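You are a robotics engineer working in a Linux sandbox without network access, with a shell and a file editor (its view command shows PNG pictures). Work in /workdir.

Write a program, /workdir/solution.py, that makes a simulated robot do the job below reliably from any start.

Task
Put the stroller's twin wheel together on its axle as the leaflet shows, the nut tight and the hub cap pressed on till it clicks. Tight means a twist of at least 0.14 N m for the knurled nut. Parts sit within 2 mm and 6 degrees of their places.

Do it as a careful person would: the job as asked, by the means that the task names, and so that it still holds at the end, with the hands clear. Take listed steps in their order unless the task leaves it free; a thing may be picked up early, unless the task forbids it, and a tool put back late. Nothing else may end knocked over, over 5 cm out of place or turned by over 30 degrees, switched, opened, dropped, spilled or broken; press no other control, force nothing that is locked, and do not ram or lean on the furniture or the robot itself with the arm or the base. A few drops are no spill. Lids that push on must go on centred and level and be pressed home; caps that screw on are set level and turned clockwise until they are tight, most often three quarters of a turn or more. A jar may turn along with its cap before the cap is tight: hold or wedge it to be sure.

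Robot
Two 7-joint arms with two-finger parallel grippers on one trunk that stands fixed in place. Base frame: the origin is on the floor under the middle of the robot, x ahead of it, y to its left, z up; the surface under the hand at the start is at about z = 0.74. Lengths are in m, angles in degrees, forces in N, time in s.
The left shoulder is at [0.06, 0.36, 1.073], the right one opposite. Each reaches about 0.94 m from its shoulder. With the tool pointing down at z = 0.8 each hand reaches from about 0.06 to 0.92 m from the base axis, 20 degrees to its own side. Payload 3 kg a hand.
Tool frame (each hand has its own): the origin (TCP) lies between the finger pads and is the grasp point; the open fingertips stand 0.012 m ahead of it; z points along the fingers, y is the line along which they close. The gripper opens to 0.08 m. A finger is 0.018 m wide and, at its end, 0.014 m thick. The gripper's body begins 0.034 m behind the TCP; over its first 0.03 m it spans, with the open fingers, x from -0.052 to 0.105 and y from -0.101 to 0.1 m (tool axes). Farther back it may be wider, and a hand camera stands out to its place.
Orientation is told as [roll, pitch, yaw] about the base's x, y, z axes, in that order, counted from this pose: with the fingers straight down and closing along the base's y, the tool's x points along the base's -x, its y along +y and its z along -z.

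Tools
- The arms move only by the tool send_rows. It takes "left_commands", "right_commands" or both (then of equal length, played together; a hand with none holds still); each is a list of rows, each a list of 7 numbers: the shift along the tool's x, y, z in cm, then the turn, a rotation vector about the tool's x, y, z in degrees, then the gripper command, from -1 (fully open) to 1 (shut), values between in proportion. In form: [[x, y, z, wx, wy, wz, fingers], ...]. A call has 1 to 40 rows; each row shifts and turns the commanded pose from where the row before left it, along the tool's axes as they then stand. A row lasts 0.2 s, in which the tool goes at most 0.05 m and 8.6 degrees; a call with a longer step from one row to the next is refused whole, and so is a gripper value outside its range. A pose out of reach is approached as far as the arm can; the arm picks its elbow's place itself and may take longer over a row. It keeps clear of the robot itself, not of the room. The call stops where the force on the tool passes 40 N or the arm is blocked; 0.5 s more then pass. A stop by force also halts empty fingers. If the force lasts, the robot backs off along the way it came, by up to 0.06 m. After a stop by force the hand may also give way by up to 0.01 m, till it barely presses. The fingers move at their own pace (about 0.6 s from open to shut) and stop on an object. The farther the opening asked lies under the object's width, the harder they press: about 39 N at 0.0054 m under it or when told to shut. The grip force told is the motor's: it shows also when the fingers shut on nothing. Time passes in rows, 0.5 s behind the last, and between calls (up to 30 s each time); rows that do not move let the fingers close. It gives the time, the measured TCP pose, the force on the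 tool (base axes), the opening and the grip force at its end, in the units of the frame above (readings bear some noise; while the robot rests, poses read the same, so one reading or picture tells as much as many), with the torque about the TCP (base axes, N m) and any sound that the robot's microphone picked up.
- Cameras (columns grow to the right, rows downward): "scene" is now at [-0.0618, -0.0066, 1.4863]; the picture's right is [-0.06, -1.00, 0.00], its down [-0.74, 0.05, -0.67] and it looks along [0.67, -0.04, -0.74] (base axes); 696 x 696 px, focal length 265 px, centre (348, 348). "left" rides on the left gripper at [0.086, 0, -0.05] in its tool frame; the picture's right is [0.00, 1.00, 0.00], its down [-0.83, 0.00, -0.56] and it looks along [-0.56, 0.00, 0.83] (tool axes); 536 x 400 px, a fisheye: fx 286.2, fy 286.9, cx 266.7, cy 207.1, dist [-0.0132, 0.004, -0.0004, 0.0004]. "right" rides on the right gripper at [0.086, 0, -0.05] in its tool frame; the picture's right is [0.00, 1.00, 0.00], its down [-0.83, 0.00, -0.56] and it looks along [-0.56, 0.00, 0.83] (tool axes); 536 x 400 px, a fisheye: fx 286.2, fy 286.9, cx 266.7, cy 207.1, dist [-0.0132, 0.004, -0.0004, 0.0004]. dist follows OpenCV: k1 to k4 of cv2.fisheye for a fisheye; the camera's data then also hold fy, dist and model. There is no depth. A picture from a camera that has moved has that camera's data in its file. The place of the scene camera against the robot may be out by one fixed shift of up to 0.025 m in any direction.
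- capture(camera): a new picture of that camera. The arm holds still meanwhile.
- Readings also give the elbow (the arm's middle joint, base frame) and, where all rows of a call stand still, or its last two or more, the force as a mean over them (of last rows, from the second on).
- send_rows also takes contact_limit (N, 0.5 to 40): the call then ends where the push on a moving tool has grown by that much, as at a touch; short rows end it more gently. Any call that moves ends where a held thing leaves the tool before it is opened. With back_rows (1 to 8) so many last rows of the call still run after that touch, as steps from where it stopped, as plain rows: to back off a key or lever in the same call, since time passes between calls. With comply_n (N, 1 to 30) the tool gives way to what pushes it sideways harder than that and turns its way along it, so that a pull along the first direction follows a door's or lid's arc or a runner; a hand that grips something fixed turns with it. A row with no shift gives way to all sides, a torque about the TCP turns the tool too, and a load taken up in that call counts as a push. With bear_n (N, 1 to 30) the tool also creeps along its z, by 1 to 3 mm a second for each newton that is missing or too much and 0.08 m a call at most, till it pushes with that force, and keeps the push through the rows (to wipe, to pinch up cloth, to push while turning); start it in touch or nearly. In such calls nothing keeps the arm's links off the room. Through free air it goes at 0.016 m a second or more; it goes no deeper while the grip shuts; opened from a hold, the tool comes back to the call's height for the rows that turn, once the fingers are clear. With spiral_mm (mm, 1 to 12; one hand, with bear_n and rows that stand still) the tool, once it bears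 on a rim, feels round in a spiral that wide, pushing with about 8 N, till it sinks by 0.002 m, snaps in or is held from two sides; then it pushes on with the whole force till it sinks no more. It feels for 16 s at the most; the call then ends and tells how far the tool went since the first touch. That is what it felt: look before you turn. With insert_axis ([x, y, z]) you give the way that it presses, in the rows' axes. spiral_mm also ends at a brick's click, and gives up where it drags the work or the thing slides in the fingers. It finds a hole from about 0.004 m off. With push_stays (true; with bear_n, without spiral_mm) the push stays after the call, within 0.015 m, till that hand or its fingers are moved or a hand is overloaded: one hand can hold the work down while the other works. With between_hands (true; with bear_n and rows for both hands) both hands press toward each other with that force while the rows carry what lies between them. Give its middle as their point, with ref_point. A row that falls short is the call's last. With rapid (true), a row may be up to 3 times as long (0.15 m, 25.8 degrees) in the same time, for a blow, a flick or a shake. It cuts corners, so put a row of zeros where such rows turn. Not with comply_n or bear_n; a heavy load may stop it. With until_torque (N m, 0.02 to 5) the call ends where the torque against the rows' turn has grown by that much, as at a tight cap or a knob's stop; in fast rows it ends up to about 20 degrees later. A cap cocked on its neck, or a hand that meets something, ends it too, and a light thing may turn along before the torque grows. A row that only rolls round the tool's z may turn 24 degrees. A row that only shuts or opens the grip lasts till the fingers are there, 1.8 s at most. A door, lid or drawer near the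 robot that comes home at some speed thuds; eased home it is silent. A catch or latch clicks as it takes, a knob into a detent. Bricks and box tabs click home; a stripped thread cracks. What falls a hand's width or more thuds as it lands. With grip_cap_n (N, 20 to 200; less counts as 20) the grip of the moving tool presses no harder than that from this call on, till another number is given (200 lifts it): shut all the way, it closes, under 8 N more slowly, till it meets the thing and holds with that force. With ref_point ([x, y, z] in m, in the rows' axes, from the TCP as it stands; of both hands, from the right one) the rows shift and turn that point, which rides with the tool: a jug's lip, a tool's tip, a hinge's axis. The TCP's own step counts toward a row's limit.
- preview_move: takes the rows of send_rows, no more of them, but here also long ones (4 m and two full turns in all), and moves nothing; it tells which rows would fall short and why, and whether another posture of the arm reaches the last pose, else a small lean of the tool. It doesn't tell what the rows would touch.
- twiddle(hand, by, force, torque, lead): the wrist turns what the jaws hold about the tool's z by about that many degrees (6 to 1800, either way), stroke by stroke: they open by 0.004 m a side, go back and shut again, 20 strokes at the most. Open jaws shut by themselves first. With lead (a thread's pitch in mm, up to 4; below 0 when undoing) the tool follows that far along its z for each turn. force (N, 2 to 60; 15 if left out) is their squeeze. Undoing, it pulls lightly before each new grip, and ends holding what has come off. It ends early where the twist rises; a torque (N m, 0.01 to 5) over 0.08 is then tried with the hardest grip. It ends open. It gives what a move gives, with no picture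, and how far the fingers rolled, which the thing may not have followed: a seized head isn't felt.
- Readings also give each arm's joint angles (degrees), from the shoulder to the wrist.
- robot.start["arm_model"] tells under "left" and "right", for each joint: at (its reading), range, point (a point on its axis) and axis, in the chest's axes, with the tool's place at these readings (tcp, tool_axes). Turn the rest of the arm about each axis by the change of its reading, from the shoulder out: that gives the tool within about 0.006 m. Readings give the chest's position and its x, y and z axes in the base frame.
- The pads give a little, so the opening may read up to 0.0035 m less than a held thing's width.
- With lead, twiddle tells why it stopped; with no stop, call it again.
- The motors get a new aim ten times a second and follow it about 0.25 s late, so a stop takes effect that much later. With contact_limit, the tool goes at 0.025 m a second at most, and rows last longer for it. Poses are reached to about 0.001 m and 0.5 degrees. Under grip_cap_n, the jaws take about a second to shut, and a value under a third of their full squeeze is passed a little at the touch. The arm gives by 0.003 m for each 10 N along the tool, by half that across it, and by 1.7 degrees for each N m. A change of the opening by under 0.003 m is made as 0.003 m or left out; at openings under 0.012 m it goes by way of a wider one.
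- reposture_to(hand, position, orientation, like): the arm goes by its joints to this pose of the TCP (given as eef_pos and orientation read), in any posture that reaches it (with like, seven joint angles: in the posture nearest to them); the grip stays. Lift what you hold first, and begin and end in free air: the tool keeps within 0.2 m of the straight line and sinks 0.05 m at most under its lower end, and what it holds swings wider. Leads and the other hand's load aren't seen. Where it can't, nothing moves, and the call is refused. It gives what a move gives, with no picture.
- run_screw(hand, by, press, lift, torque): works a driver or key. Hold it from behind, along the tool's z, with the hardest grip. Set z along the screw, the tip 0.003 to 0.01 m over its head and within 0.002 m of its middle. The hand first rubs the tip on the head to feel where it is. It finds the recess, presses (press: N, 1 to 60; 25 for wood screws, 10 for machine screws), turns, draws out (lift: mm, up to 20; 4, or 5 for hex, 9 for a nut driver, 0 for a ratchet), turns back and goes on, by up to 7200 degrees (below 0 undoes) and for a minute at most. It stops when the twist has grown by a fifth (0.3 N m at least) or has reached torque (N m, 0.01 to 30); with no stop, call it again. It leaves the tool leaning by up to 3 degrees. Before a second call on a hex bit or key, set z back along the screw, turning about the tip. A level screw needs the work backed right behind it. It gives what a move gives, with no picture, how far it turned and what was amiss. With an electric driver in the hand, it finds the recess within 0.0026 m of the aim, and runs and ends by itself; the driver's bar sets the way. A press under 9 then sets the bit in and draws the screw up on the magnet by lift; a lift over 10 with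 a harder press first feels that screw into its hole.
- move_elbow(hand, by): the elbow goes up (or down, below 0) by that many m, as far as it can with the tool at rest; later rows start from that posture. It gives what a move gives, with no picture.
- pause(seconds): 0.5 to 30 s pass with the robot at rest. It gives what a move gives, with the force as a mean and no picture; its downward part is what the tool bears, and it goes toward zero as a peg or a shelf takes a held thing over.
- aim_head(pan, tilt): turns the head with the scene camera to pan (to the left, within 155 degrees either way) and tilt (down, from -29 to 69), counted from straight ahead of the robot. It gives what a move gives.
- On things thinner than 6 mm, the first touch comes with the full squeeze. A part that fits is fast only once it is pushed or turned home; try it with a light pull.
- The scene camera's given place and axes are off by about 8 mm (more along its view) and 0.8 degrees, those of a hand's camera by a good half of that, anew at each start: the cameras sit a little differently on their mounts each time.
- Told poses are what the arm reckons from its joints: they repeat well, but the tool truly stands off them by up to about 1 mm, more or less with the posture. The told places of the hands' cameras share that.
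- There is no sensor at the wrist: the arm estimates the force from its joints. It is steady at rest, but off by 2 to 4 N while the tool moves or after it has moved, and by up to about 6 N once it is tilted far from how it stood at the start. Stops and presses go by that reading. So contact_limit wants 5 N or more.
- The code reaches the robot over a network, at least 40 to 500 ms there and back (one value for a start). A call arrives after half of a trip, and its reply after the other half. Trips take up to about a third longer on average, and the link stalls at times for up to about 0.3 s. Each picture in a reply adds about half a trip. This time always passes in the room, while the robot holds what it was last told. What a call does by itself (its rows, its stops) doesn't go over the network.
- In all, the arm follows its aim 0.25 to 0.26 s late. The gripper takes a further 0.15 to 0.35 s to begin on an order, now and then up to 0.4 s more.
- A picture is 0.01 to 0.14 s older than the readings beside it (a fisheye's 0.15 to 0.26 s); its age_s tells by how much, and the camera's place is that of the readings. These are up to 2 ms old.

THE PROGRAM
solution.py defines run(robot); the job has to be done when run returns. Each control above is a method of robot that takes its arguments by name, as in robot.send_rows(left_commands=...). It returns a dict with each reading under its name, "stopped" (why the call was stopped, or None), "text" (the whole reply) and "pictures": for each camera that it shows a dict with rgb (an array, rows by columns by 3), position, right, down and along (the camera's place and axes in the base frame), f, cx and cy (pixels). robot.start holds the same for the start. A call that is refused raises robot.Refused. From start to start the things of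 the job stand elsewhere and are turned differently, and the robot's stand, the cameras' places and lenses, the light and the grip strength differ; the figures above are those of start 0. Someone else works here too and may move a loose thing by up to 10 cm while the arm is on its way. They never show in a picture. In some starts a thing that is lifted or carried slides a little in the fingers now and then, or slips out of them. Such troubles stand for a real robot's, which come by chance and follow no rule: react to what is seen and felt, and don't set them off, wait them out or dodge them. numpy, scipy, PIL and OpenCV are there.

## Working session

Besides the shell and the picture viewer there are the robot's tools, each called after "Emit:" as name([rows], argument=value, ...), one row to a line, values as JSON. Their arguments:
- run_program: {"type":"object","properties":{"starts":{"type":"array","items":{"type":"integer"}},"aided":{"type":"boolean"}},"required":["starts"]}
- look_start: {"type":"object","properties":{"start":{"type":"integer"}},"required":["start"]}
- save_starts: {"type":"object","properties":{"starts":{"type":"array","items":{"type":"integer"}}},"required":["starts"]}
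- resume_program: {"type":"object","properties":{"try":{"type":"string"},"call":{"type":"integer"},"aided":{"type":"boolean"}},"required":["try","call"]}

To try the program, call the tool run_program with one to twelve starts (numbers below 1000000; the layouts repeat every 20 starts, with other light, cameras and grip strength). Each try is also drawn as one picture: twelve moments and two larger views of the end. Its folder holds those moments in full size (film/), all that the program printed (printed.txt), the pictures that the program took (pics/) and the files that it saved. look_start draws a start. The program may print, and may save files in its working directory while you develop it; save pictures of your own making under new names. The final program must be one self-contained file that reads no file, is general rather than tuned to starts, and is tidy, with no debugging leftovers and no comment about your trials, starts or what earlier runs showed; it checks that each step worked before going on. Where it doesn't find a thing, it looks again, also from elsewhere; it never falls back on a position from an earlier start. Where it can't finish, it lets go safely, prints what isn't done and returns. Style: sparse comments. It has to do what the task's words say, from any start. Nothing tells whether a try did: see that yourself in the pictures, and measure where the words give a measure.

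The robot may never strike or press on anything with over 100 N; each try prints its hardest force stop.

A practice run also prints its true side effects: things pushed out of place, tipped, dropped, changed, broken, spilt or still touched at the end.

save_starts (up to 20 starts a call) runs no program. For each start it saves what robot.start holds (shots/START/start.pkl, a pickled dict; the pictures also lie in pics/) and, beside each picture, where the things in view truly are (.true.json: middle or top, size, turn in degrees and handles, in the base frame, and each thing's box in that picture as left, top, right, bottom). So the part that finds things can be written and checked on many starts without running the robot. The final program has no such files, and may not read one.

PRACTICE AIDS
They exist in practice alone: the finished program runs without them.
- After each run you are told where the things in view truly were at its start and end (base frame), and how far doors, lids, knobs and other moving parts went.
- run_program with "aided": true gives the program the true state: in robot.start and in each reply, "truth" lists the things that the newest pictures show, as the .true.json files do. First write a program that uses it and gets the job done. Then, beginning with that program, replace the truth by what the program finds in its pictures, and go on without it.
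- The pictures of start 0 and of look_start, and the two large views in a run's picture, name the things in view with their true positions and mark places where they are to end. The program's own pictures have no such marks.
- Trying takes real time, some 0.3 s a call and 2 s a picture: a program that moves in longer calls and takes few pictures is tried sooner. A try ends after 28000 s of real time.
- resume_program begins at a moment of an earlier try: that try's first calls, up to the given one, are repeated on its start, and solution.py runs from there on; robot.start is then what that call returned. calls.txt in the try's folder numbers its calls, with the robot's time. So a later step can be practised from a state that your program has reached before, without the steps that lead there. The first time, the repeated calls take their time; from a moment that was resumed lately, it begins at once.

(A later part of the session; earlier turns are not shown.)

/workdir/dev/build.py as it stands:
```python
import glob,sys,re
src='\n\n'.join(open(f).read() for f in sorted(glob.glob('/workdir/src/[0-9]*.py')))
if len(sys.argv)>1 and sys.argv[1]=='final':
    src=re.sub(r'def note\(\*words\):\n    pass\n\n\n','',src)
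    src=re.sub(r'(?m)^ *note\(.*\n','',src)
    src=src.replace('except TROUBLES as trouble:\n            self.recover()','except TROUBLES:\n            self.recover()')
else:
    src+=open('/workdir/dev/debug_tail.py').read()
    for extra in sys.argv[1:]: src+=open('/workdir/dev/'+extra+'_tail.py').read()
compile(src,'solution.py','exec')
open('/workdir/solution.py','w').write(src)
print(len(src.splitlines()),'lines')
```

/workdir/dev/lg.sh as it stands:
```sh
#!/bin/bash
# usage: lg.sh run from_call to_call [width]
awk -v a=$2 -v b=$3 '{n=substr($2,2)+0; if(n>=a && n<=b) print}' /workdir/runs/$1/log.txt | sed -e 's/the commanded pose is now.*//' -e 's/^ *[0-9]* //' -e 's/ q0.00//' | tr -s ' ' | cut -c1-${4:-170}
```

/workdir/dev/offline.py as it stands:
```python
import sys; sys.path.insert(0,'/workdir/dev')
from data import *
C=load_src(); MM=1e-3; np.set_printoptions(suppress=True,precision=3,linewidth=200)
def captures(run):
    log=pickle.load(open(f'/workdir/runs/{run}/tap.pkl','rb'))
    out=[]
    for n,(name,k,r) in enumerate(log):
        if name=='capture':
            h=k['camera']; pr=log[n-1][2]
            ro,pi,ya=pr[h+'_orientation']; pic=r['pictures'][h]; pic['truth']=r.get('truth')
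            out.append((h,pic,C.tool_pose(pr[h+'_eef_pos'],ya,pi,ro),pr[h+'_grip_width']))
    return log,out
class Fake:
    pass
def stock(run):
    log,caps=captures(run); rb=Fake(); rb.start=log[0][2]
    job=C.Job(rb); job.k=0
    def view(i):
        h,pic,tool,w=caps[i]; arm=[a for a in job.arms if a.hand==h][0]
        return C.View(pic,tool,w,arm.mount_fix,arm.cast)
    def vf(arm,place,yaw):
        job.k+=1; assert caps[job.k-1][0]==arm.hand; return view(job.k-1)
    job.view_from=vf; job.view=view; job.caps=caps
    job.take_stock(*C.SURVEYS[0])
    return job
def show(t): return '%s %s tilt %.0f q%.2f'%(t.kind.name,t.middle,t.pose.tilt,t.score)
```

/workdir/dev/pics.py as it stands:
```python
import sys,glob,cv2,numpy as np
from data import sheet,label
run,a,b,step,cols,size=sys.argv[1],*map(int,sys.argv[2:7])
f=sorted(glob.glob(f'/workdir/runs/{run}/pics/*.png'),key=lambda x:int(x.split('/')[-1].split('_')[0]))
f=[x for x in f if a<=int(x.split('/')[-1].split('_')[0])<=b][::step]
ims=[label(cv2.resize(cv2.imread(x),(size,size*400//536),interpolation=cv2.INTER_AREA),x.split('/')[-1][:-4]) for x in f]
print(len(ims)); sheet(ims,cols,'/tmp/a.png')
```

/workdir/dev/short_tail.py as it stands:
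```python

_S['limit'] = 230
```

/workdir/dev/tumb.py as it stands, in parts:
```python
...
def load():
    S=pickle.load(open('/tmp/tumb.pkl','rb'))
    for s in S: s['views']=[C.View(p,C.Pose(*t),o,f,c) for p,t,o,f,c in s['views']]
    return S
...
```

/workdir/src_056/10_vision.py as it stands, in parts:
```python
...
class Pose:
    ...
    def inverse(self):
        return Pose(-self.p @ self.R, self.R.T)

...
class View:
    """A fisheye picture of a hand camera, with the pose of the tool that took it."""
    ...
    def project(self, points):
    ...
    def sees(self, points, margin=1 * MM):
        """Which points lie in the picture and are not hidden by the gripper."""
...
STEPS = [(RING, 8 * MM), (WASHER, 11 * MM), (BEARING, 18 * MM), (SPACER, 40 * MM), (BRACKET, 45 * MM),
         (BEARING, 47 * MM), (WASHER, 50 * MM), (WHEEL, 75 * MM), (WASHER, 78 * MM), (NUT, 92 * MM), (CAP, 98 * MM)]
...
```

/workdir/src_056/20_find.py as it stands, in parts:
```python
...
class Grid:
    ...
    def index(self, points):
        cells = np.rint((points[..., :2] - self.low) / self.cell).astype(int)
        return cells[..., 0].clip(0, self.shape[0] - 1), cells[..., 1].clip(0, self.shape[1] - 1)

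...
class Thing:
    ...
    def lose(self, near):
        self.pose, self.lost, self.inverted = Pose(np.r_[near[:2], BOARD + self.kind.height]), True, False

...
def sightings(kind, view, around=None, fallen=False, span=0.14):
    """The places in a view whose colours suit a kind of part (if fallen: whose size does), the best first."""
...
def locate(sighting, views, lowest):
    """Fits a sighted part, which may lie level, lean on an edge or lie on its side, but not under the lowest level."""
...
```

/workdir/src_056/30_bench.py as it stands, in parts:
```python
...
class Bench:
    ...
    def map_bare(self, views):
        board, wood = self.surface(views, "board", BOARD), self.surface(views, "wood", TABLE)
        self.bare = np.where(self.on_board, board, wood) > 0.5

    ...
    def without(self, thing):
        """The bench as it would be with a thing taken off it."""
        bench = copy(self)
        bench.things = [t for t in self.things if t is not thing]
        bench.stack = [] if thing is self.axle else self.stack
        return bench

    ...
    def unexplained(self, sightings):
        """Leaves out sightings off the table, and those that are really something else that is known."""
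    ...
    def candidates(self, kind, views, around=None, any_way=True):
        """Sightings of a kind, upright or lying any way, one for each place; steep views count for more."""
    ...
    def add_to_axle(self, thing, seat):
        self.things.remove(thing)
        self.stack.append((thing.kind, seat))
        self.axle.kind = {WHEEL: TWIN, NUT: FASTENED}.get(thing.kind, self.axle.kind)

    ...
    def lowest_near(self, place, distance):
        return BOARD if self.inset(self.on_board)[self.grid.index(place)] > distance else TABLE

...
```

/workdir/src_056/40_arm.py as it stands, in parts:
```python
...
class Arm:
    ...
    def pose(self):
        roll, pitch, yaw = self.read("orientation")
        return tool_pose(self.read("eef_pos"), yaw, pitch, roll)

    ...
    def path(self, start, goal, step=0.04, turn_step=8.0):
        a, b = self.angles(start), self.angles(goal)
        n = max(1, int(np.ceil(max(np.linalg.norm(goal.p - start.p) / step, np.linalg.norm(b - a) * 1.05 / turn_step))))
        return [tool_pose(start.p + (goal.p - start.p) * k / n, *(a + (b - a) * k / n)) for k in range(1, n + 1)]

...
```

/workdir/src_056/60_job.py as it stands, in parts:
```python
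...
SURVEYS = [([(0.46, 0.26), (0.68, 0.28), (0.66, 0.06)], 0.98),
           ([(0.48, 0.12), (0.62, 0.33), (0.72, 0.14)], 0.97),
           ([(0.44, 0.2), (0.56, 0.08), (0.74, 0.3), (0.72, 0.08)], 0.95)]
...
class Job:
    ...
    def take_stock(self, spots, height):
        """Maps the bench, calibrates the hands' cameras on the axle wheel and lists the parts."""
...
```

```bash
cd /workdir; awk '$4=="capture"{n++; printf "%d:%d:%d ", n,$1,$2}' runs/056_start831/calls.txt | cut -c1-2200; echo; ls runs/056_start831/pics | grep png | sort -n | sed -n '1,150p' | tr '\n' ' ' | sed 's/.png//g; s/_right/r/g; s/_left/l/g'; cat dev/t_far.py | head -40
```

```text
1:7:9 2:10:13 3:13:16 4:19:24 5:22:27 6:25:30 7:28:36 8:31:39 9:35:43 10:38:46 11:42:51 12:45:54 13:52:65 14:55:69 15:58:72 16:62:76 17:65:79 18:69:83 19:75:102 20:78:104 21:81:107 22:84:110 23:88:121 24:97:135 25:101:139 26:107:147 27:115:160 28:119:165 29:122:168 30:125:171 31:129:180 32:144:201 33:148:205 34:158:222 35:165:230 36:169:235 37:173:239 38:176:241 39:180:252 40:193:271 41:197:274 42:203:283 43:211:296 44:215:300 45:219:305 46:222:308 47:226:317 48:241:340 49:245:344 50:252:357 51:259:366 52:263:371 53:269:381 54:272:383 55:276:395 56:295:425 57:298:427 58:301:430 59:304:432 60:308:442 61:328:481 62:331:483 63:336:496 64:352:518 65:356:522 66:360:528 67:368:545 68:372:549 69:379:559 70:382:562 71:386:572 72:405:598 73:408:601 74:412:606 75:415:609 76:420:619 77:435:642 78:439:645 79:444:653 80:452:663 81:456:667 82:460:671 83:463:674 84:467:685 85:482:706 86:486:709 87:491:716 88:499:726 89:503:731 90:509:741 91:512:744 92:515:747 93:518:749 94:522:759 95:534:776 96:538:780 97:542:786 98:551:803 99:555:807 100:562:819 101:565:822 102:569:827 103:572:829 104:576:840 105:588:858 106:592:862 107:602:875 108:609:883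 109:613:888 110:619:897 111:622:899 112:625:902 113:628:905 114:634:914 115:637:917 116:641:927 117:659:956 118:662:958 119:665:961 120:668:963 121:672:969 122:675:972 123:683:985 124:687:991 125:690:993 126:693:998 127:696:1001 128:699:1004 129:706:1014 130:710:1019 131:713:1022 132:716:1025 133:719:1028 134:722:1031 135:725:1039 136:728:1042 137:733:1050 138:736:1052 139:741:1060 140:744:1063 141:748:1069 142:751:1072 143:755:1078 144:758:1081 145:762:1087 146:765:1090 147:771:1099 148:774:1102 149:778:1108 150:781:1111 151:785:1117 152:789:1121 153:793:1128 154:813:1162 155:816:1164 156:821:1170 157:824:1173 158:827:1178 159:830:1181 160:834:1185 161:837:1189 162:840:1193 163:843:1196 164:850:1204 165:853:1207 166:856:1210 167:859:1213 168:862:1216 169:865:1219 170:870:1229 171:873:1232 172:877:1238 173:880:1241 174:883:1246 175:886:1248 176:890:1255 177:893:1257 178:897:1264 179:900:1266 180:904:1272 181:907:1274 182:913:1283 183:916:1286 184:920:1291 185:924:1296 186:928:1300 187:931:1303 188:935:1308 189:940:1315 190:944:1320 191:947:

000l 000r 000_scene 008r 012r 015r 023l 026l 030l 034l 037l 042l 046l 050l 054l 063r 066r 070r 075r 078r 083r 091l 094l 098l 101l 107l 118l 122l 129l 138l 143l 146l 149l 155l 172l 176l 187l 195l 199l 204l 207l 212l 226l 230l 237l 245l 250l 254l 257l 262l 278l 282l 290l 297l 301l 308r 311r 315r 336l 339l 342l 345l 350l 371l 374l 380l 396l 401l 405l 413l 418l 425l 428l 432l 452l 455l 459l 462l 468l 483l 488l 493l 501l 505l 509l 512l 517l 532l 536l 542l 550l 554l 560r 563r 566r 569r 574r 586r 590r 594r 604r 608r 615l 618l 622l 625l 630l 642l 646l 656l 663l 668l 674r 677r 680r 683r 689l 692l 696l 715l 718l 721l 724l 728l 731l 740r 744r 747r 750r 753r 756r 763l 767l 770l 773l 776l 779l 783l 786l 791l 794l 799l 802l 806l 809l 813l 816l 820l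 823l 830r from offline import *
import sys
job=stock(sys.argv[1]); b=job.bench; print('back',b.back,'centre',b.centre)
for kind,xs,ys,yaws in ((C.BRACKET,(0.84,0.865,0.89),np.arange(-0.08,0.2,0.04),(90,-90,110,-70)),(C.WHEEL,(0.83,0.86),np.arange(-0.3,-0.1,0.04),(0,)),(C.SPACER,(0.86,0.885,0.905),np.arange(0.06,0.36,0.04),(0,)),(C.RING,(0.76,0.82),np.arange(-0.1,0.2,0.04),(0,))):
    print(kind.name,'y',np.round(ys,2))
    for yaw in yaws:
        for x in xs:
            row=[]
            for y in ys:
                t=C.Thing(kind,C.Pose(np.r_[x,y,C.BOARD+kind.height],C.yaw_turn(yaw))); b.things=[b.axle,t]
                g=C.plan_grip(b,job.arms_near(t.pose.p),t)
                row.append('   ----  ' if not g else '%s%4.0f,%3.0f'%('F' if g.firm else ' ',*g.arm.angles(g.tool)[1:]))
            print(yaw,x,' '.join(row),flush=True)
```

```bash
cd /workdir/dev; export OMP_NUM_THREADS=1; python3 pics.py 056_start831 297 432 1 6 300
```

```text
21
```

View /tmp/a.png

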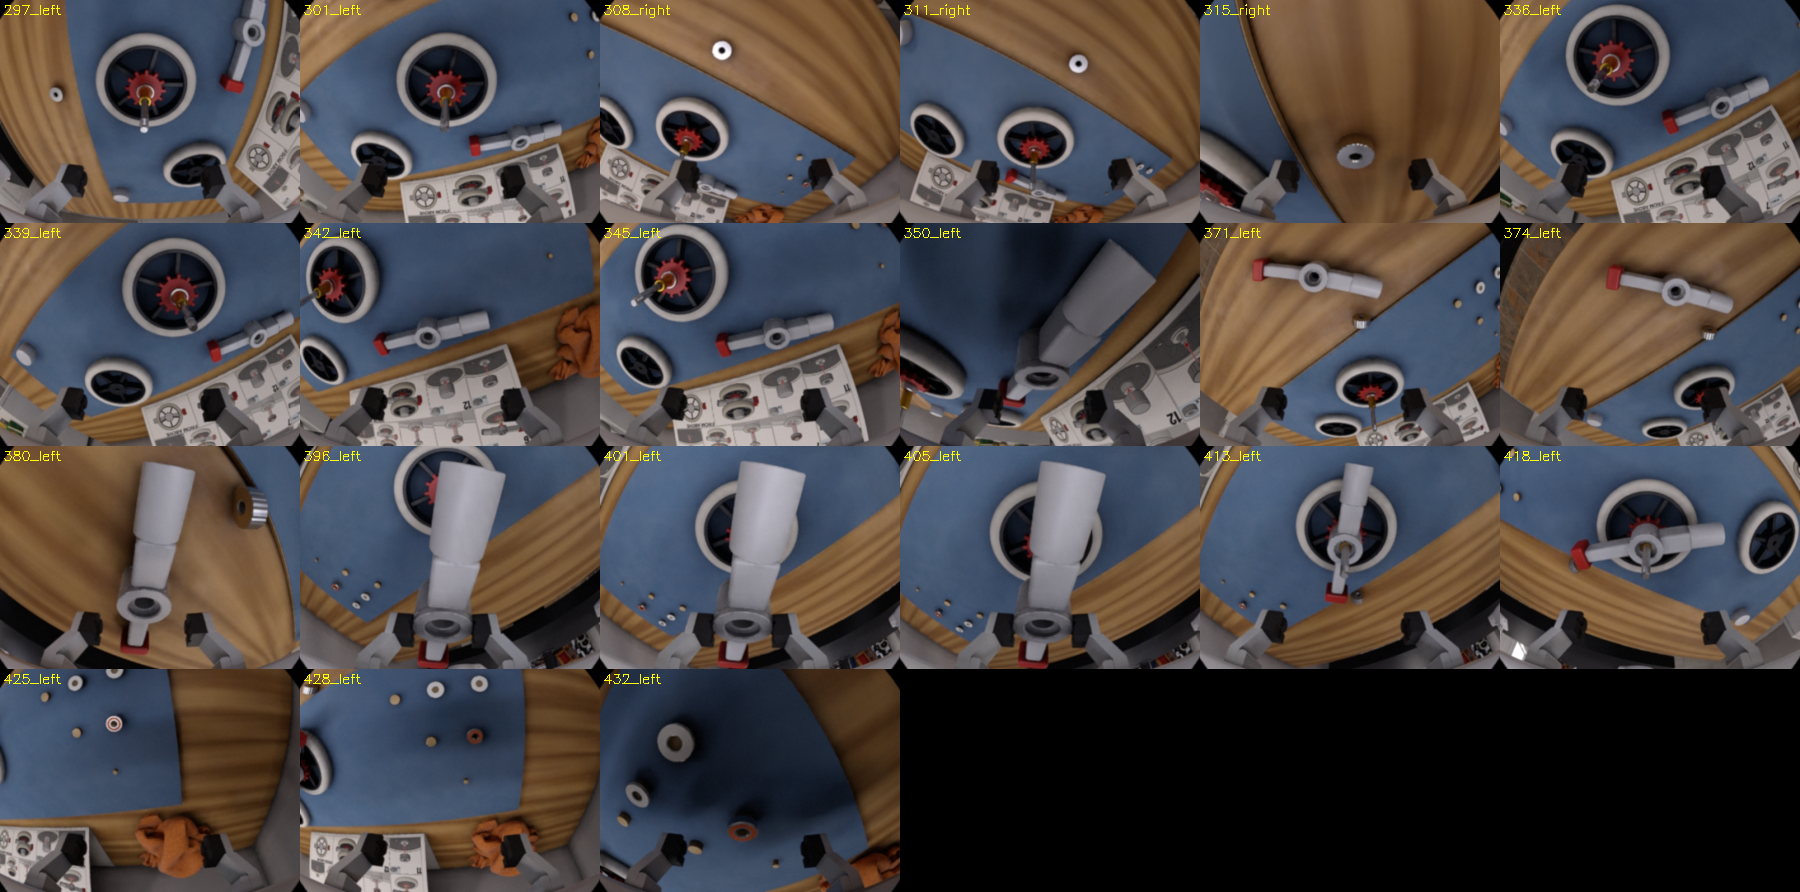

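```bash
cd /workdir/dev; export OMP_NUM_THREADS=1; python3 pics.py 056_start831 560 810 1 8 230; sed -n '276,296p' ../runs/056_start831/calls.txt | tr '\n' ';'
```

```text
53
276 395.6 s capture;277 397.4 s send_rows;278 398.4 s send_rows;279 399.4 s send_rows;280 400.4 s send_rows;281 401.4 s send_rows;282 402.5 s send_rows;283 406.1 s send_rows;284 406.9 s send_rows;285 409.0 s send_rows;286 410.7 s send_rows;287 413.1 s send_rows;288 414.7 s send_rows;289 415.8 s send_rows;290 417.2 s send_rows;291 419.4 s send_rows;292 421.8 s send_rows;293 423.8 s send_rows;294 424.9 s send_rows;295 425.0 s capture;296 426.3 s send_rows;
```

View /tmp/a.png

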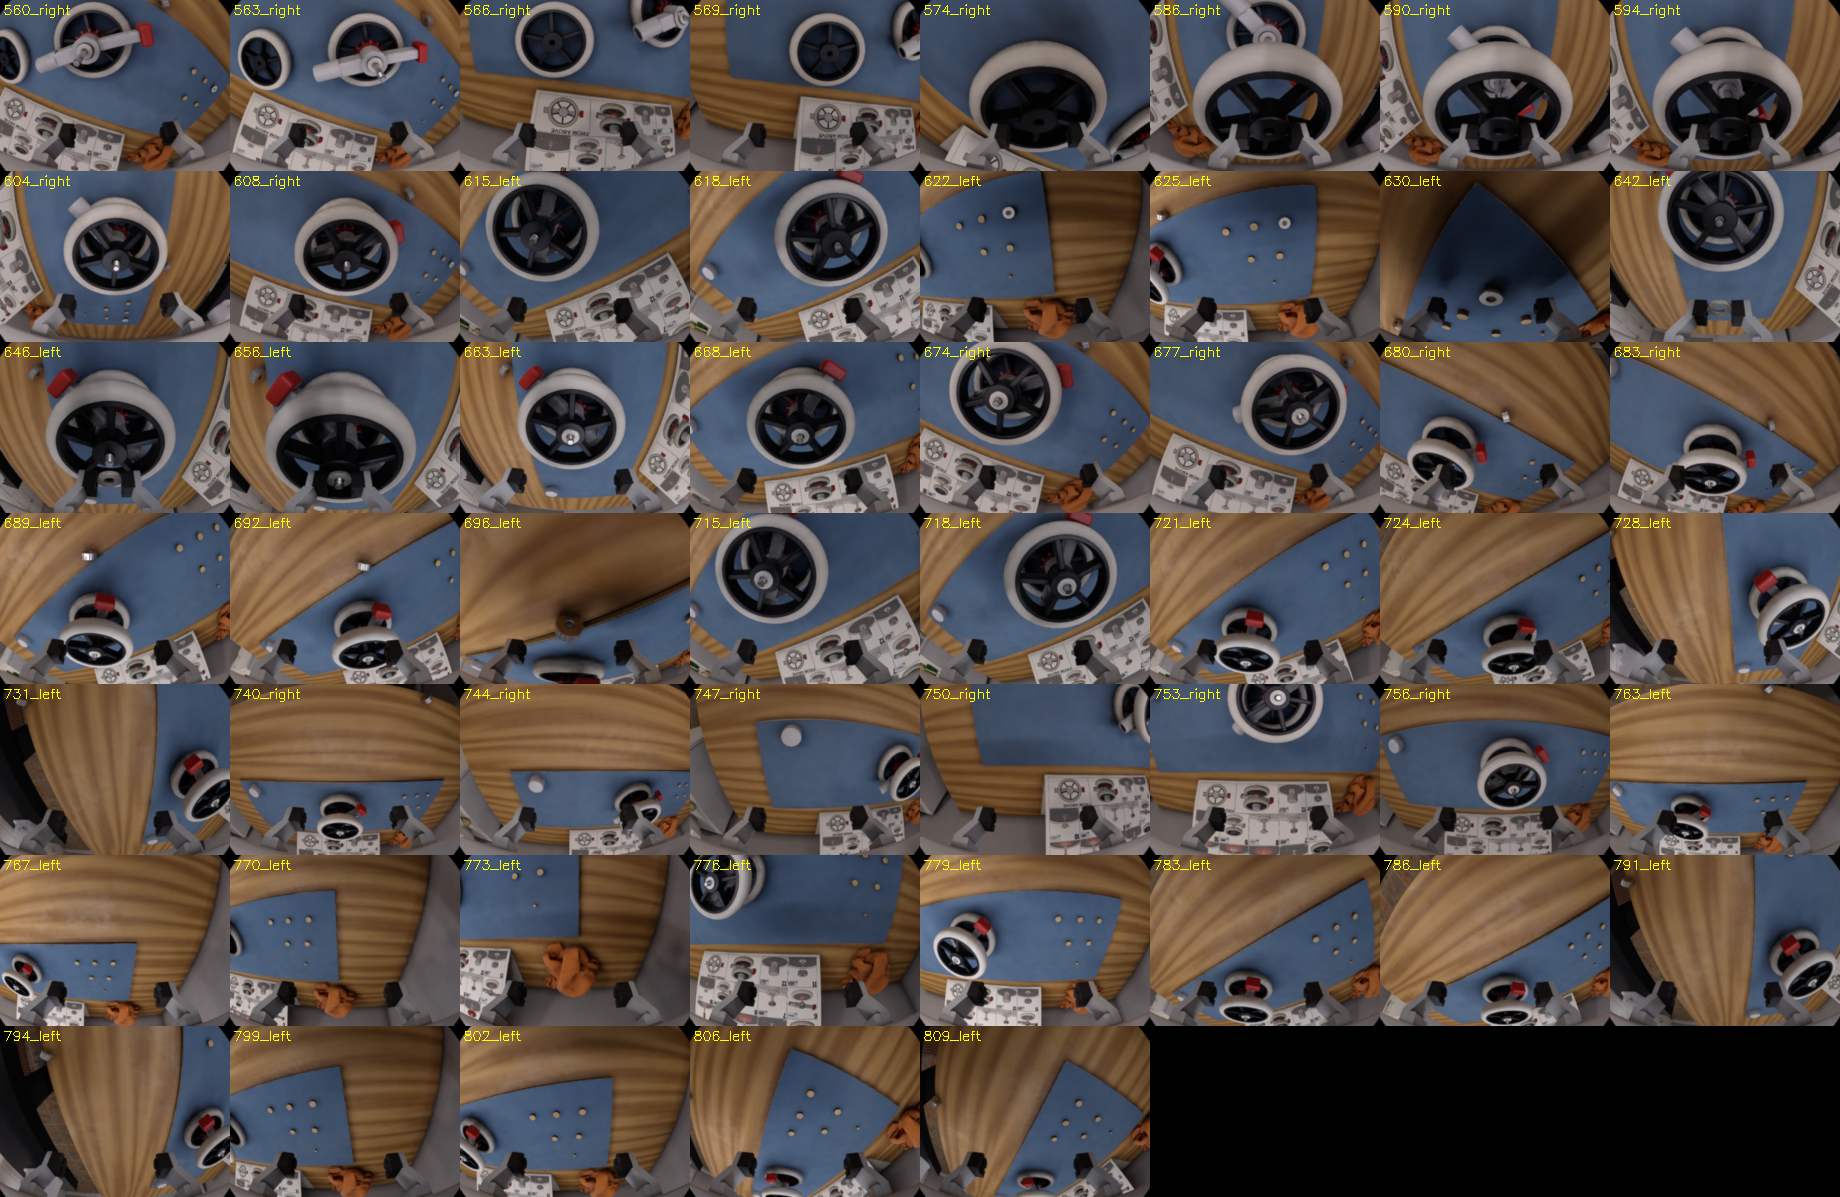

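```bash
cd /workdir; printf "\n_S['limit'] = 1060\n" > dev/short_tail.py; python3 dev/build.py short
```

```text
2063 lines
```

Emit:
run_program(starts=[831], aided=true)

```text
start 831: the program ran to its end; ended at 1373 s after 908 calls; force stops 0; side effects: none; picture: runs/057_start831/film.png
truly, at the start (base frame, m): axle wheel middle [0.668, -0.065, 0.807], turned -90.0 degrees; brake ring middle [0.574, 0.067, 0.754], turned 75.0 degrees; nylon washer middle [0.623, 0.16, 0.759], turned -90.0 degrees; ball bearing middle [0.693, 0.195, 0.761], turned -90.0 degrees; spacer sleeve middle [0.835, 0.196, 0.761], turned -113.0 degrees; ball bearing middle [0.693, 0.255, 0.761], turned -90.0 degrees; nylon washer middle [0.623, 0.215, 0.759], turned -90.0 degrees; loose wheel middle [0.77, -0.257, 0.763], turned -116.0 degrees; nylon washer middle [0.623, 0.27, 0.759], turned -90.0 degrees; leg bracket middle [0.81, 0.02, 0.766], turned 80.0 degrees; knurled nut middle [0.513, -0.081, 0.746], turned 68.0 degrees; hub cap middle [0.592, -0.379, 0.765], turned 150.0 degrees; blue work board middle [0.708, -0.065, 0.749], turned -90.0 degrees; twin wheel leaflet middle [0.992, -0.083, 0.873], turned -91.0 degrees
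truly, at the end (base frame, m): axle wheel middle [0.652, -0.109, 0.807], turned -92.0 degrees; brake ring middle [0.652, -0.109, 0.78], turned 49.0 degrees; loose wheel middle [0.651, -0.109, 0.838], turned -128.0 degrees; nylon washer middle [0.651, -0.109, 0.853], turned -137.0 degrees; leg bracket middle [0.651, -0.108, 0.805], turned -57.0 degrees; knurled nut middle [0.652, -0.109, 0.862], turned -85.0 degrees; hub cap middle [0.651, -0.109, 0.859], turned -160.0 degrees; blue work board middle [0.709, -0.064, 0.749], turned -90.0 degrees
The twin wheel is assembled, with the nut tight and the cap clicked on.
cpu 32 s; flags: #45 p11  left camera's views of the axle wheel do not agree spirals 0
```

```bash
cd /workdir; sed -n '641,660p' runs/056_start831/calls.txt | awk '{printf "%s:%.1f:%s ", $1, $2-p, substr($4,1,3); p=$2}'; echo;  sed -n '276,296p' runs/056_start831/calls.txt | awk '{printf "%s:%.1f:%s ", $1, $2-p, substr($4,1,3); p=$2}'; echo; grep -n "grip.*nut" runs/057_start831/log.txt | cut -c1-150; n=$(grep -m1 "grip.*nut" runs/057_start831/log.txt | awk '{print substr($2,2)}'); sed -n "$n,$((n+32))p" runs/057_start831/calls.txt | awk '{printf "%s:%.1f:%s ", $1, $2-p, substr($4,1,3); p=$2}'; bash dev/lg.sh 057_start831 $n $((n+32)); grep -n "grip.*nut" runs/055_start1004/log.txt | cut -c1-150;  n=$(grep -m1 "grip.*nut" runs/055_start1004/log.txt | awk '{print substr($2,2)}'); head -2 runs/055_start1004/calls.txt; bash dev/lg.sh 055_start1004 $n $((n+32))
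```

```text
641:927.6:cap 642:1.3:sen 643:1.1:sen 644:1.0:sen 645:1.0:sen 646:1.0:sen 647:1.0:sen 648:5.5:sen 649:0.8:sen 650:0.9:sen 651:1.4:sen 652:1.6:sen 653:3.8:sen 654:2.2:sen 655:1.5:sen 656:1.0:sen 657:2.1:sen 658:1.0:sen 659:0.2:cap 660:1.2:sen 
276:395.6:cap 277:1.8:sen 278:1.0:sen 279:1.0:sen 280:1.0:sen 281:1.0:sen 282:1.1:sen 283:3.6:sen 284:0.8:sen 285:2.1:sen 286:1.7:sen 287:2.4:sen 288:1.6:sen 289:1.1:sen 290:1.4:sen 291:2.2:sen 292:2.4:sen 293:2.0:sen 294:1.1:sen 295:0.1:cap 296:1.3:sen 
90: 433 #320 p65 grip right [80. -0.  0.] open 0.045 firm 1 gr 0 cost 0.0 [nut 0.515,-0.081,0.7460 t0 q0.67 err 1.8,-0.2,0.0 T0 axleyaw [-90.0]]
197: 909 #640 p117 grip right [10. -0.  0.] open 0.045 firm 1 gr 0 cost 0.4 [nut 0.463,-0.030,0.7460 t0 q0.67 err 1.2,-0.7,0.0 T0 axleyaw [-90.0]]
320:432.9:cap 321:3.1:sen 322:6.6:sen 323:1.0:sen 324:0.1:cap 325:1.7:sen 326:1.1:sen 327:1.0:sen 328:3.6:sen 329:0.8:sen 330:2.0:sen 331:1.6:sen 332:2.3:sen 333:1.2:sen 334:1.3:rep 335:6.9:sen 336:3.8:sen 337:1.4:sen 338:1.0:sen 339:1.8:sen 340:2.8:sen 341:1.7:sen 342:1.6:sen 343:1.5:rep 344:1.9:sen 345:2.6:sen 346:1.8:sen 347:0.1:cap 348:1.1:sen 349:1.0:sen 350:0.1:cap 351:2.7:sen 352:5.4:sen #320 p65 inspect [nut 0.515,-0.081,0.7460 t0 q0.97 err 1.8,-0.2,0.0 T0 axleyaw [-90.0]] [nut 0.542,-0.012,0.7460 t0 q0.12 err 28.8,69.4,-0.0 T0 axleyaw [-90.0]]
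#320 p65 grip right [80. -0. 0.] open 0.045 firm 1 gr 0 cost 0.0 [nut 0.515,-0.081,0.7460 t0 q0.67 err 1.8,-0.2,0.0 T0 axleyaw [-90.0]]
#324 p66 pregrasp [-0.55 -0.38 0. ] share 0.51
#331 p66 took 0.0266 [nut 0.514,-0.081,0.7661 t0 err 0.9,0.0,20.1 T0 axleyaw [-90.0]]
#334 p66 posture [ 41. 8. -2. 133. 1. 39. -41.] [ 0.5 -0.4 0.3]
#336 p66 laid [ 0.06 -0.27 0.1 ] [80. -0. 0.] [nut 0.462,-0.030,0.7461 t0 err -51.0,50.7,0.1 T0 axleyaw [-90.0]]
#343 p66 posture [ -2. -11. -1. 146. -0. 45. -92.] [ 0. 0.3 -0.5]
#350 p68 inspect [brack 0.809,0.021,0.7660 t0 q0.62 err -0.5,1.2,0.0 T0]
#350 p68 grip left [-72. -16. 0.] open 0.056 firm 0 gr 0 cost 13.7 [brack 0.809,0.021,0.7660 t0 q0.74 err -0.5,1.2,0.0 T0]
14:1603 #91 p21 grip right [86. 30.  0.] open 0.045 firm 0 gr 0 cost 22.6 [nut 0.463,-0.134,0.7537 t90 q0.00 err 1.4,-0.7,0.7 T90 axleyaw [-91.0]]
20:1662 #117 p24 grip right [70. -0.  0.] open 0.045 firm 1 gr 0 cost 0.0 [nut 0.555,-0.133,0.7560 t0 q0.00 err 0.8,0.2,-0.0 T0 axleyaw [-91.0]]
1 1.4 s send_rows
2 3.0 s send_rows
#91 p21 inspect [nut 0.463,-0.134,0.7537 t90 q0.62 err 1.4,-0.7,0.7 T90 axleyaw [-91.0]] [nut 0.485,-0.075,0.7560 t0 q0.08 err 23.5,57.5,3.0 T90 axleyaw [-91.0]]
#91 p21 grip right [86. 30. 0.] open 0.045 firm 0 gr 0 cost 22.6 [nut 0.463,-0.134,0.7537 t90 err 1.4,-0.7,0.7 T90 axleyaw [-91.0]]
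#96 p22 pregrasp [-0.41 0.16 -0. ] share 0.73
#101 p22 took 0.0265 [nut 0.463,-0.133,0.7731 t89 err 0.9,-0.0,20.1 T90 axleyaw [-91.0]]
#105 p22 laid [ 0.72 -0.22 -1.46] [101. -24. 0.] [nut 0.553,-0.128,0.7615 t34 err 90.7,4.8,8.5 T90 axleyaw [-91.0]]
#115 p23 posture [ 23. 15. -2. 122. 0. 42. -4.] [-0.2 0.1 -0.1]
#117 p24 inspect [nut 0.555,-0.133,0.7560 t0 q0.96 err 0.8,0.2,-0.0 T0 axleyaw [-91.0]]
#117 p24 grip right [70. -0. 0.] open 0.045 firm 1 gr 0 cost 0.0 [nut 0.555,-0.133,0.7560 t0 err 0.8,0.2,-0.0 T0 axleyaw [-91.0]]
#121 p25 pregrasp [-0.24 -0.34 0. ] share 0.72
```

```bash
cd /workdir/dev; export OMP_NUM_THREADS=1; cat >> offline.py <<'E'
def captures_png(run):
    import glob,json,cv2
    f=sorted(glob.glob(f'/workdir/runs/{run}/pics/*.png'),key=lambda x:int(x.split('/')[-1].split('_')[0]))
    f=[x for x in f if not x.split('/')[-1].startswith('000_')]
    mount=C.Pose(np.array([0.086,0,-0.05]),np.array([[0,1,0],[-0.8262,0,-0.5634],[-0.5634,0,0.8262]]).T)
    class L:
        def __len__(s): return len(f)
        def __getitem__(s,i):
            x=f[i]; pic=json.load(open(x[:-4]+'.json')); pic['rgb']=cv2.imread(x)[:,:,::-1]
            R=C.Rotation.from_matrix(np.array([pic['right'],pic['down'],pic['along']]).T).as_matrix()
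            return x.split('_')[-1][:-4],pic,C.Pose(np.array(pic['position']),R)@mount.inverse(),0.08
    return [int(x.split('/')[-1].split('_')[0]) for x in f],L()
def stock_png(run):
    nums,caps=captures_png(run); rb=Fake(); rb.start=pickle.load(open('/workdir/shots/0/start.pkl','rb'))
    job=C.Job(rb); job.k=0; job.nums=nums
    def view(i):
        h,pic,tool,w=caps[i]; arm=[a for a in job.arms if a.hand==h][0]
        return C.View(pic,tool,w,arm.mount_fix,arm.cast)
    def vf(arm,place,yaw):
        job.k+=1; assert caps[job.k-1][0]==arm.hand; return view(job.k-1)
    job.view_from=vf; job.view=view; job.caps=caps
    job.take_stock(*C.SURVEYS[0])
    return job
E
cat > /tmp/t.py <<'E'
import sys; sys.path.insert(0,'/workdir/dev')
from offline import *
job=stock_png('056_start831'); b=job.bench
print([show(t) for t in b.things]); print(np.round(b.stands,3))
for kind,seat in C.STEPS[:9]:
    b.add_to_axle([t for t in b.things if t.kind is kind][0],seat)
nut=[t for t in b.things if t.kind is C.NUT][0]; nut.lose(nut.pose.p)
i0=job.nums.index(740)
views=[job.view(i) for i in range(i0,i0+12)]
b.map_bare(views)
print('close'); [print('  ',show(s)) for s in b.without(nut).candidates(C.NUT,views)[:10]]
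P=np.array([0.302,0.148,0.753])
for i in range(i0,i0+120):
    v=job.view(i)
    if v.sees(P[None])[0]:
        ss=[s for f in (False,True) for s in C.sightings(C.NUT,v,P,f,0.03)]
        print(job.nums[i],v.tool.p,v.project(P).round(),[(s.pose.p.round(3).tolist(),round(s.score,2)) for s in ss],len(b.unexplained(ss)))
import cv2; cv2.imwrite('/tmp/a.png',(b.bare*255).astype(np.uint8))
E
python3 /tmp/t.py 2>&1 | cut -c1-600
```

```text
['axle wheel [ 0.669 -0.066  0.763] tilt 0 q0.00', 'loose wheel [ 0.77  -0.258  0.763] tilt 0 q0.71', 'leg bracket [0.812 0.017 0.766] tilt 0 q0.72', 'brake ring [0.576 0.068 0.754] tilt 0 q0.96', 'washer [0.622 0.216 0.76 ] tilt 0 q0.76', 'washer [0.622 0.27  0.76 ] tilt 0 q0.73', 'washer [0.623 0.161 0.76 ] tilt 0 q0.72', 'bearing [0.692 0.256 0.762] tilt 0 q0.80', 'bearing [0.693 0.196 0.762] tilt 0 q0.74', 'hub cap [ 0.59  -0.38   0.765] tilt 0 q0.90', 'spacer sleeve [0.835 0.196 0.761] tilt 0 q0.52', 'knurled nut [ 0.515 -0.08   0.746] tilt 0 q0.60']
[[0.622 0.216 0.758]
 [0.622 0.27  0.758]
 [0.623 0.161 0.758]
 [0.692 0.256 0.758]
 [0.693 0.196 0.758]
 [0.623 0.214 0.758]
 [0.765 0.237 0.758]
 [0.623 0.27  0.758]
 [0.766 0.234 0.758]
 [0.623 0.217 0.758]
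 [0.623 0.273 0.758]]
close
   knurled nut [0.458 0.084 0.756] tilt 0 q0.39
   knurled nut [0.55  0.298 0.756] tilt 0 q0.36
   knurled nut [0.552 0.322 0.756] tilt 0 q0.34
   knurled nut [ 0.415 -0.113  0.756] tilt 0 q0.34
   knurled nut [0.55  0.242 0.756] tilt 0 q0.33
   knurled nut [0.55  0.113 0.756] tilt 0 q0.33
   knurled nut [0.55  0.189 0.756] tilt 0 q0.31
   knurled nut [0.31  0.145 0.756] tilt 0 q0.31
   knurled nut [0.414 0.026 0.756] tilt 0 q0.31
   knurled nut [0.47  0.171 0.756] tilt 0 q0.30
740 [ 0.421 -0.05   0.971] [458.  33.] [([0.3, 0.143, 0.762], 0.28), ([0.31, 0.144, 0.762], 0.35)] 2
763 [0.419 0.051 0.97 ] [368.  11.] [] 0
791 [0.494 0.036 0.919] [40. 64.] [] 0
794 [0.416 0.063 0.92 ] [110.  68.] [([0.296, 0.139, 0.762], 0.26), ([0.301, 0.144, 0.762], 0.32)] 2
809 [0.522 0.26  0.92 ] [ 37. 176.] [] 0
823 [0.526 0.283 0.92 ] [ 32. 181.] [([0.3, 0.139, 0.762], 0.33)] 1
830 [ 0.43  -0.054  0.921] [489. 164.] [([0.302, 0.142, 0.762], 0.28), ([0.31, 0.143, 0.762], 0.32)] 2
833 [ 0.459 -0.131  0.92 ] [523. 183.] [([0.311, 0.14, 0.762], 0.33)] 1
837 [ 0.372 -0.071  0.92 ] [308. 307.] [([0.31, 0.142, 0.762], 0.3)] 1
840 [ 0.454 -0.084  0.921] [362. 311.] [] 0
887 [ 0.421 -0.05   0.94 ] [431. 228.] [([0.302, 0.142, 0.762], 0.26), ([0.31, 0.142, 0.762], 0.32)] 2
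894 [ 0.6  -0.35  0.94] [514. 287.] [] 0
903 [ 0.601 -0.1    0.941] [529. 197.] [] 0
913 [0.459 0.271 0.94 ] [ 79. 172.] [([0.3, 0.144, 0.762], 0.29)] 1
951 [0.54  0.295 0.92 ] [ 24. 189.] [([0.304, 0.143, 0.762], 0.27)] 1
954 [0.459 0.281 0.92 ] [ 77. 203.] [([0.297, 0.146, 0.762], 0.3)] 1
975 [ 0.47  -0.008  0.921] [492. 117.] [([0.31, 0.14, 0.762], 0.31)] 1
978 [ 0.501 -0.084  0.92 ] [529. 143.] [] 0
982 [ 0.457 -0.067  0.921] [259. 324.] [([0.307, 0.144, 0.762], 0.26), ([0.316, 0.133, 0.762], 0.27)] 2
986 [ 0.457 -0.067  0.921] [465. 232.] [([0.311, 0.138, 0.762], 0.29)] 1
993 [ 0.458 -0.067  0.921] [516. 111.] [([0.301, 0.143, 0.762], 0.27), ([0.306, 0.147, 0.762], 0.32)] 2
1006 [ 0.471 -0.009  0.92 ] [494. 116.] [([0.311, 0.14, 0.762], 0.3)] 1
1009 [ 0.502 -0.085  0.92 ] [530. 143.] [] 0
1014 [ 0.413 -0.027  0.921] [342. 287.] [([0.313, 0.138, 0.762], 0.29)] 1
1021 [ 0.42  -0.05   0.971] [457.  34.] [([0.3, 0.143, 0.762], 0.28), ([0.31, 0.143, 0.762], 0.35)] 2
1046 [0.419 0.051 0.971] [368.  11.] [] 0
1073 [0.493 0.036 0.92 ] [41. 64.] [] 0
1076 [0.414 0.063 0.92 ] [113.  67.] [([0.296, 0.139, 0.762], 0.29), ([0.3, 0.146, 0.762], 0.32)] 2
1091 [0.523 0.259 0.92 ] [ 37. 174.] [([0.298, 0.131, 0.762], 0.26)] 1
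1107 [ 0.55 -0.11  0.92] [436. 301.] [] 0
1123 [0.516 0.178 0.92 ] [ 47. 141.] [] 0
1129 [ 0.471 -0.008  0.921] [493. 117.] [([0.311, 0.14, 0.762], 0.31)] 1
1132 [ 0.502 -0.084  0.92 ] [530. 143.] [] 0
1149 [ 0.47  -0.007  0.92 ] [493. 118.] [([0.311, 0.139, 0.762], 0.3)] 1
1152 [ 0.501 -0.083  0.921] [529. 144.] [] 0
1185 [ 0.47  -0.007  0.921] [492. 115.] [([0.311, 0.14, 0.762], 0.31)] 1
1188 [ 0.501 -0.083  0.921] [529. 141.] [([0.315, 0.134, 0.762], 0.25)] 1
1192 [ 0.399 -0.055  0.921] [237. 305.] [([0.314, 0.136, 0.762], 0.28)] 1
1195 [ 0.475 -0.023  0.921] [297. 313.] [([0.315, 0.136, 0.762], 0.25)] 1
1210 [ 0.558 -0.036  0.921] [441. 281.] [] 0
1213 [ 0.421 -0.05   0.94 ] [430. 227.] [([0.31, 0.142, 0.762], 0.31)] 1
1220 [ 0.6   -0.35   0.941] [514. 286.] [] 0
1229 [ 0.6  -0.1   0.94] [530. 198.] [] 0
```

```bash
cd /workdir/dev; export OMP_NUM_THREADS=1; cat > /tmp/t.py <<'E'
import sys,time; sys.path.insert(0,'/workdir/dev')
from offline import *
job=stock_png('056_start831'); b=job.bench
for kind,seat in C.STEPS[:9]:
    b.add_to_axle([t for t in b.things if t.kind is kind][0],seat)
nut=[t for t in b.things if t.kind is C.NUT][0]; nut.lose(nut.pose.p)
for start,n in ((740,12),(887,12)):
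    i0=job.nums.index(start)
    views=[job.view(i) for i in range(i0,i0+n)]
    if start==740: b.map_bare(views)
    t0=time.time(); cs=b.without(nut).candidates(C.NUT,views); print(start,len(cs),time.time()-t0)
    for s in cs[:14]:
        t0=time.time()
        low=b.lowest_near(s.pose.p,0.03)
        t1=C.locate(s,[s.view],low)
        near=sorted((v for v in views if v.sees(s.pose.p[None])[0]),key=lambda v:np.linalg.norm(v.camera.p-s.pose.p))[:2]
        t2=C.locate(s,near,low)
        print('  ',show(s),'| %.2f t%.0f | %.2f t%.0f'%(t1.score,t1.pose.tilt,t2.score,t2.pose.tilt),'%.1fs'%(time.time()-t0))
E
python3 /tmp/t.py 2>&1 | cut -c1-600
```

```text
740 57 3.0144901275634766
   knurled nut [0.458 0.084 0.756] tilt 0 q0.39 | 0.05 t0 | 0.04 t0 1.0s
   knurled nut [0.55  0.298 0.756] tilt 0 q0.36 | 0.23 t81 | 0.16 t46 0.9s
   knurled nut [0.552 0.322 0.756] tilt 0 q0.34 | 0.26 t80 | 0.23 t79 0.9s
   knurled nut [ 0.415 -0.113  0.756] tilt 0 q0.34 | 0.03 t0 | 0.04 t0 1.0s
   knurled nut [0.55  0.242 0.756] tilt 0 q0.33 | 0.24 t82 | 0.21 t81 0.9s
   knurled nut [0.55  0.113 0.756] tilt 0 q0.33 | 0.22 t82 | 0.31 t39 0.9s
   knurled nut [0.55  0.189 0.756] tilt 0 q0.31 | 0.28 t82 | 0.30 t80 0.9s
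   knurled nut [0.31  0.145 0.756] tilt 0 q0.31 | 0.48 t35 | 0.38 t36 0.9s
   knurled nut [0.414 0.026 0.756] tilt 0 q0.31 | 0.04 t0 | 0.04 t0 1.0s
   knurled nut [0.47  0.171 0.756] tilt 0 q0.30 | 0.06 t0 | 0.05 t0 1.0s
   knurled nut [0.484 0.258 0.756] tilt 0 q0.29 | 0.09 t0 | 0.07 t0 1.0s
   knurled nut [0.624 0.268 0.756] tilt 0 q0.29 | 0.46 t32 | 0.20 t0 0.7s
   knurled nut [ 0.455 -0.101  0.756] tilt 0 q0.28 | 0.09 t39 | 0.07 t0 1.0s
   knurled nut [0.758 0.236 0.756] tilt 0 q0.28 | 0.33 t9 | 0.13 t0 0.8s
887 65 3.2689003944396973
   knurled nut [0.463 0.086 0.756] tilt 0 q0.39 | 0.05 t0 | 0.06 t0 1.0s
   knurled nut [0.702 0.349 0.756] tilt 0 q0.36 | 0.26 t34 | 0.28 t62 0.9s
   knurled nut [0.485 0.319 0.756] tilt 0 q0.35 | 0.06 t0 | 0.05 t0 1.0s
   knurled nut [0.628 0.346 0.756] tilt 0 q0.35 | 0.33 t62 | 0.24 t63 1.0s
   knurled nut [0.552 0.157 0.756] tilt 0 q0.34 | 0.22 t90 | 0.18 t18 0.9s
   knurled nut [0.552 0.109 0.756] tilt 0 q0.34 | 0.22 t90 | 0.16 t21 1.0s
   knurled nut [0.595 0.345 0.756] tilt 0 q0.33 | 0.33 t60 | 0.26 t64 1.0s
   knurled nut [0.472 0.158 0.756] tilt 0 q0.32 | 0.05 t0 | 0.05 t0 1.0s
   knurled nut [0.542 0.296 0.756] tilt 0 q0.32 | 0.35 t30 | 0.14 t27 1.0s
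   knurled nut [0.795 0.344 0.756] tilt 0 q0.30 | 0.27 t59 | 0.32 t62 0.9s
   knurled nut [0.63  0.388 0.756] tilt 0 q0.29 | 0.05 t0 | 0.07 t0 1.0s
   knurled nut [0.695 0.252 0.756] tilt 0 q0.29 | 0.49 t28 | 0.17 t22 0.6s
   knurled nut [0.624 0.266 0.756] tilt 0 q0.29 | 0.45 t27 | 0.09 t0 0.7s
   knurled nut [0.689 0.187 0.756] tilt 0 q0.28 | 0.46 t32 | 0.06 t0 0.7s
```

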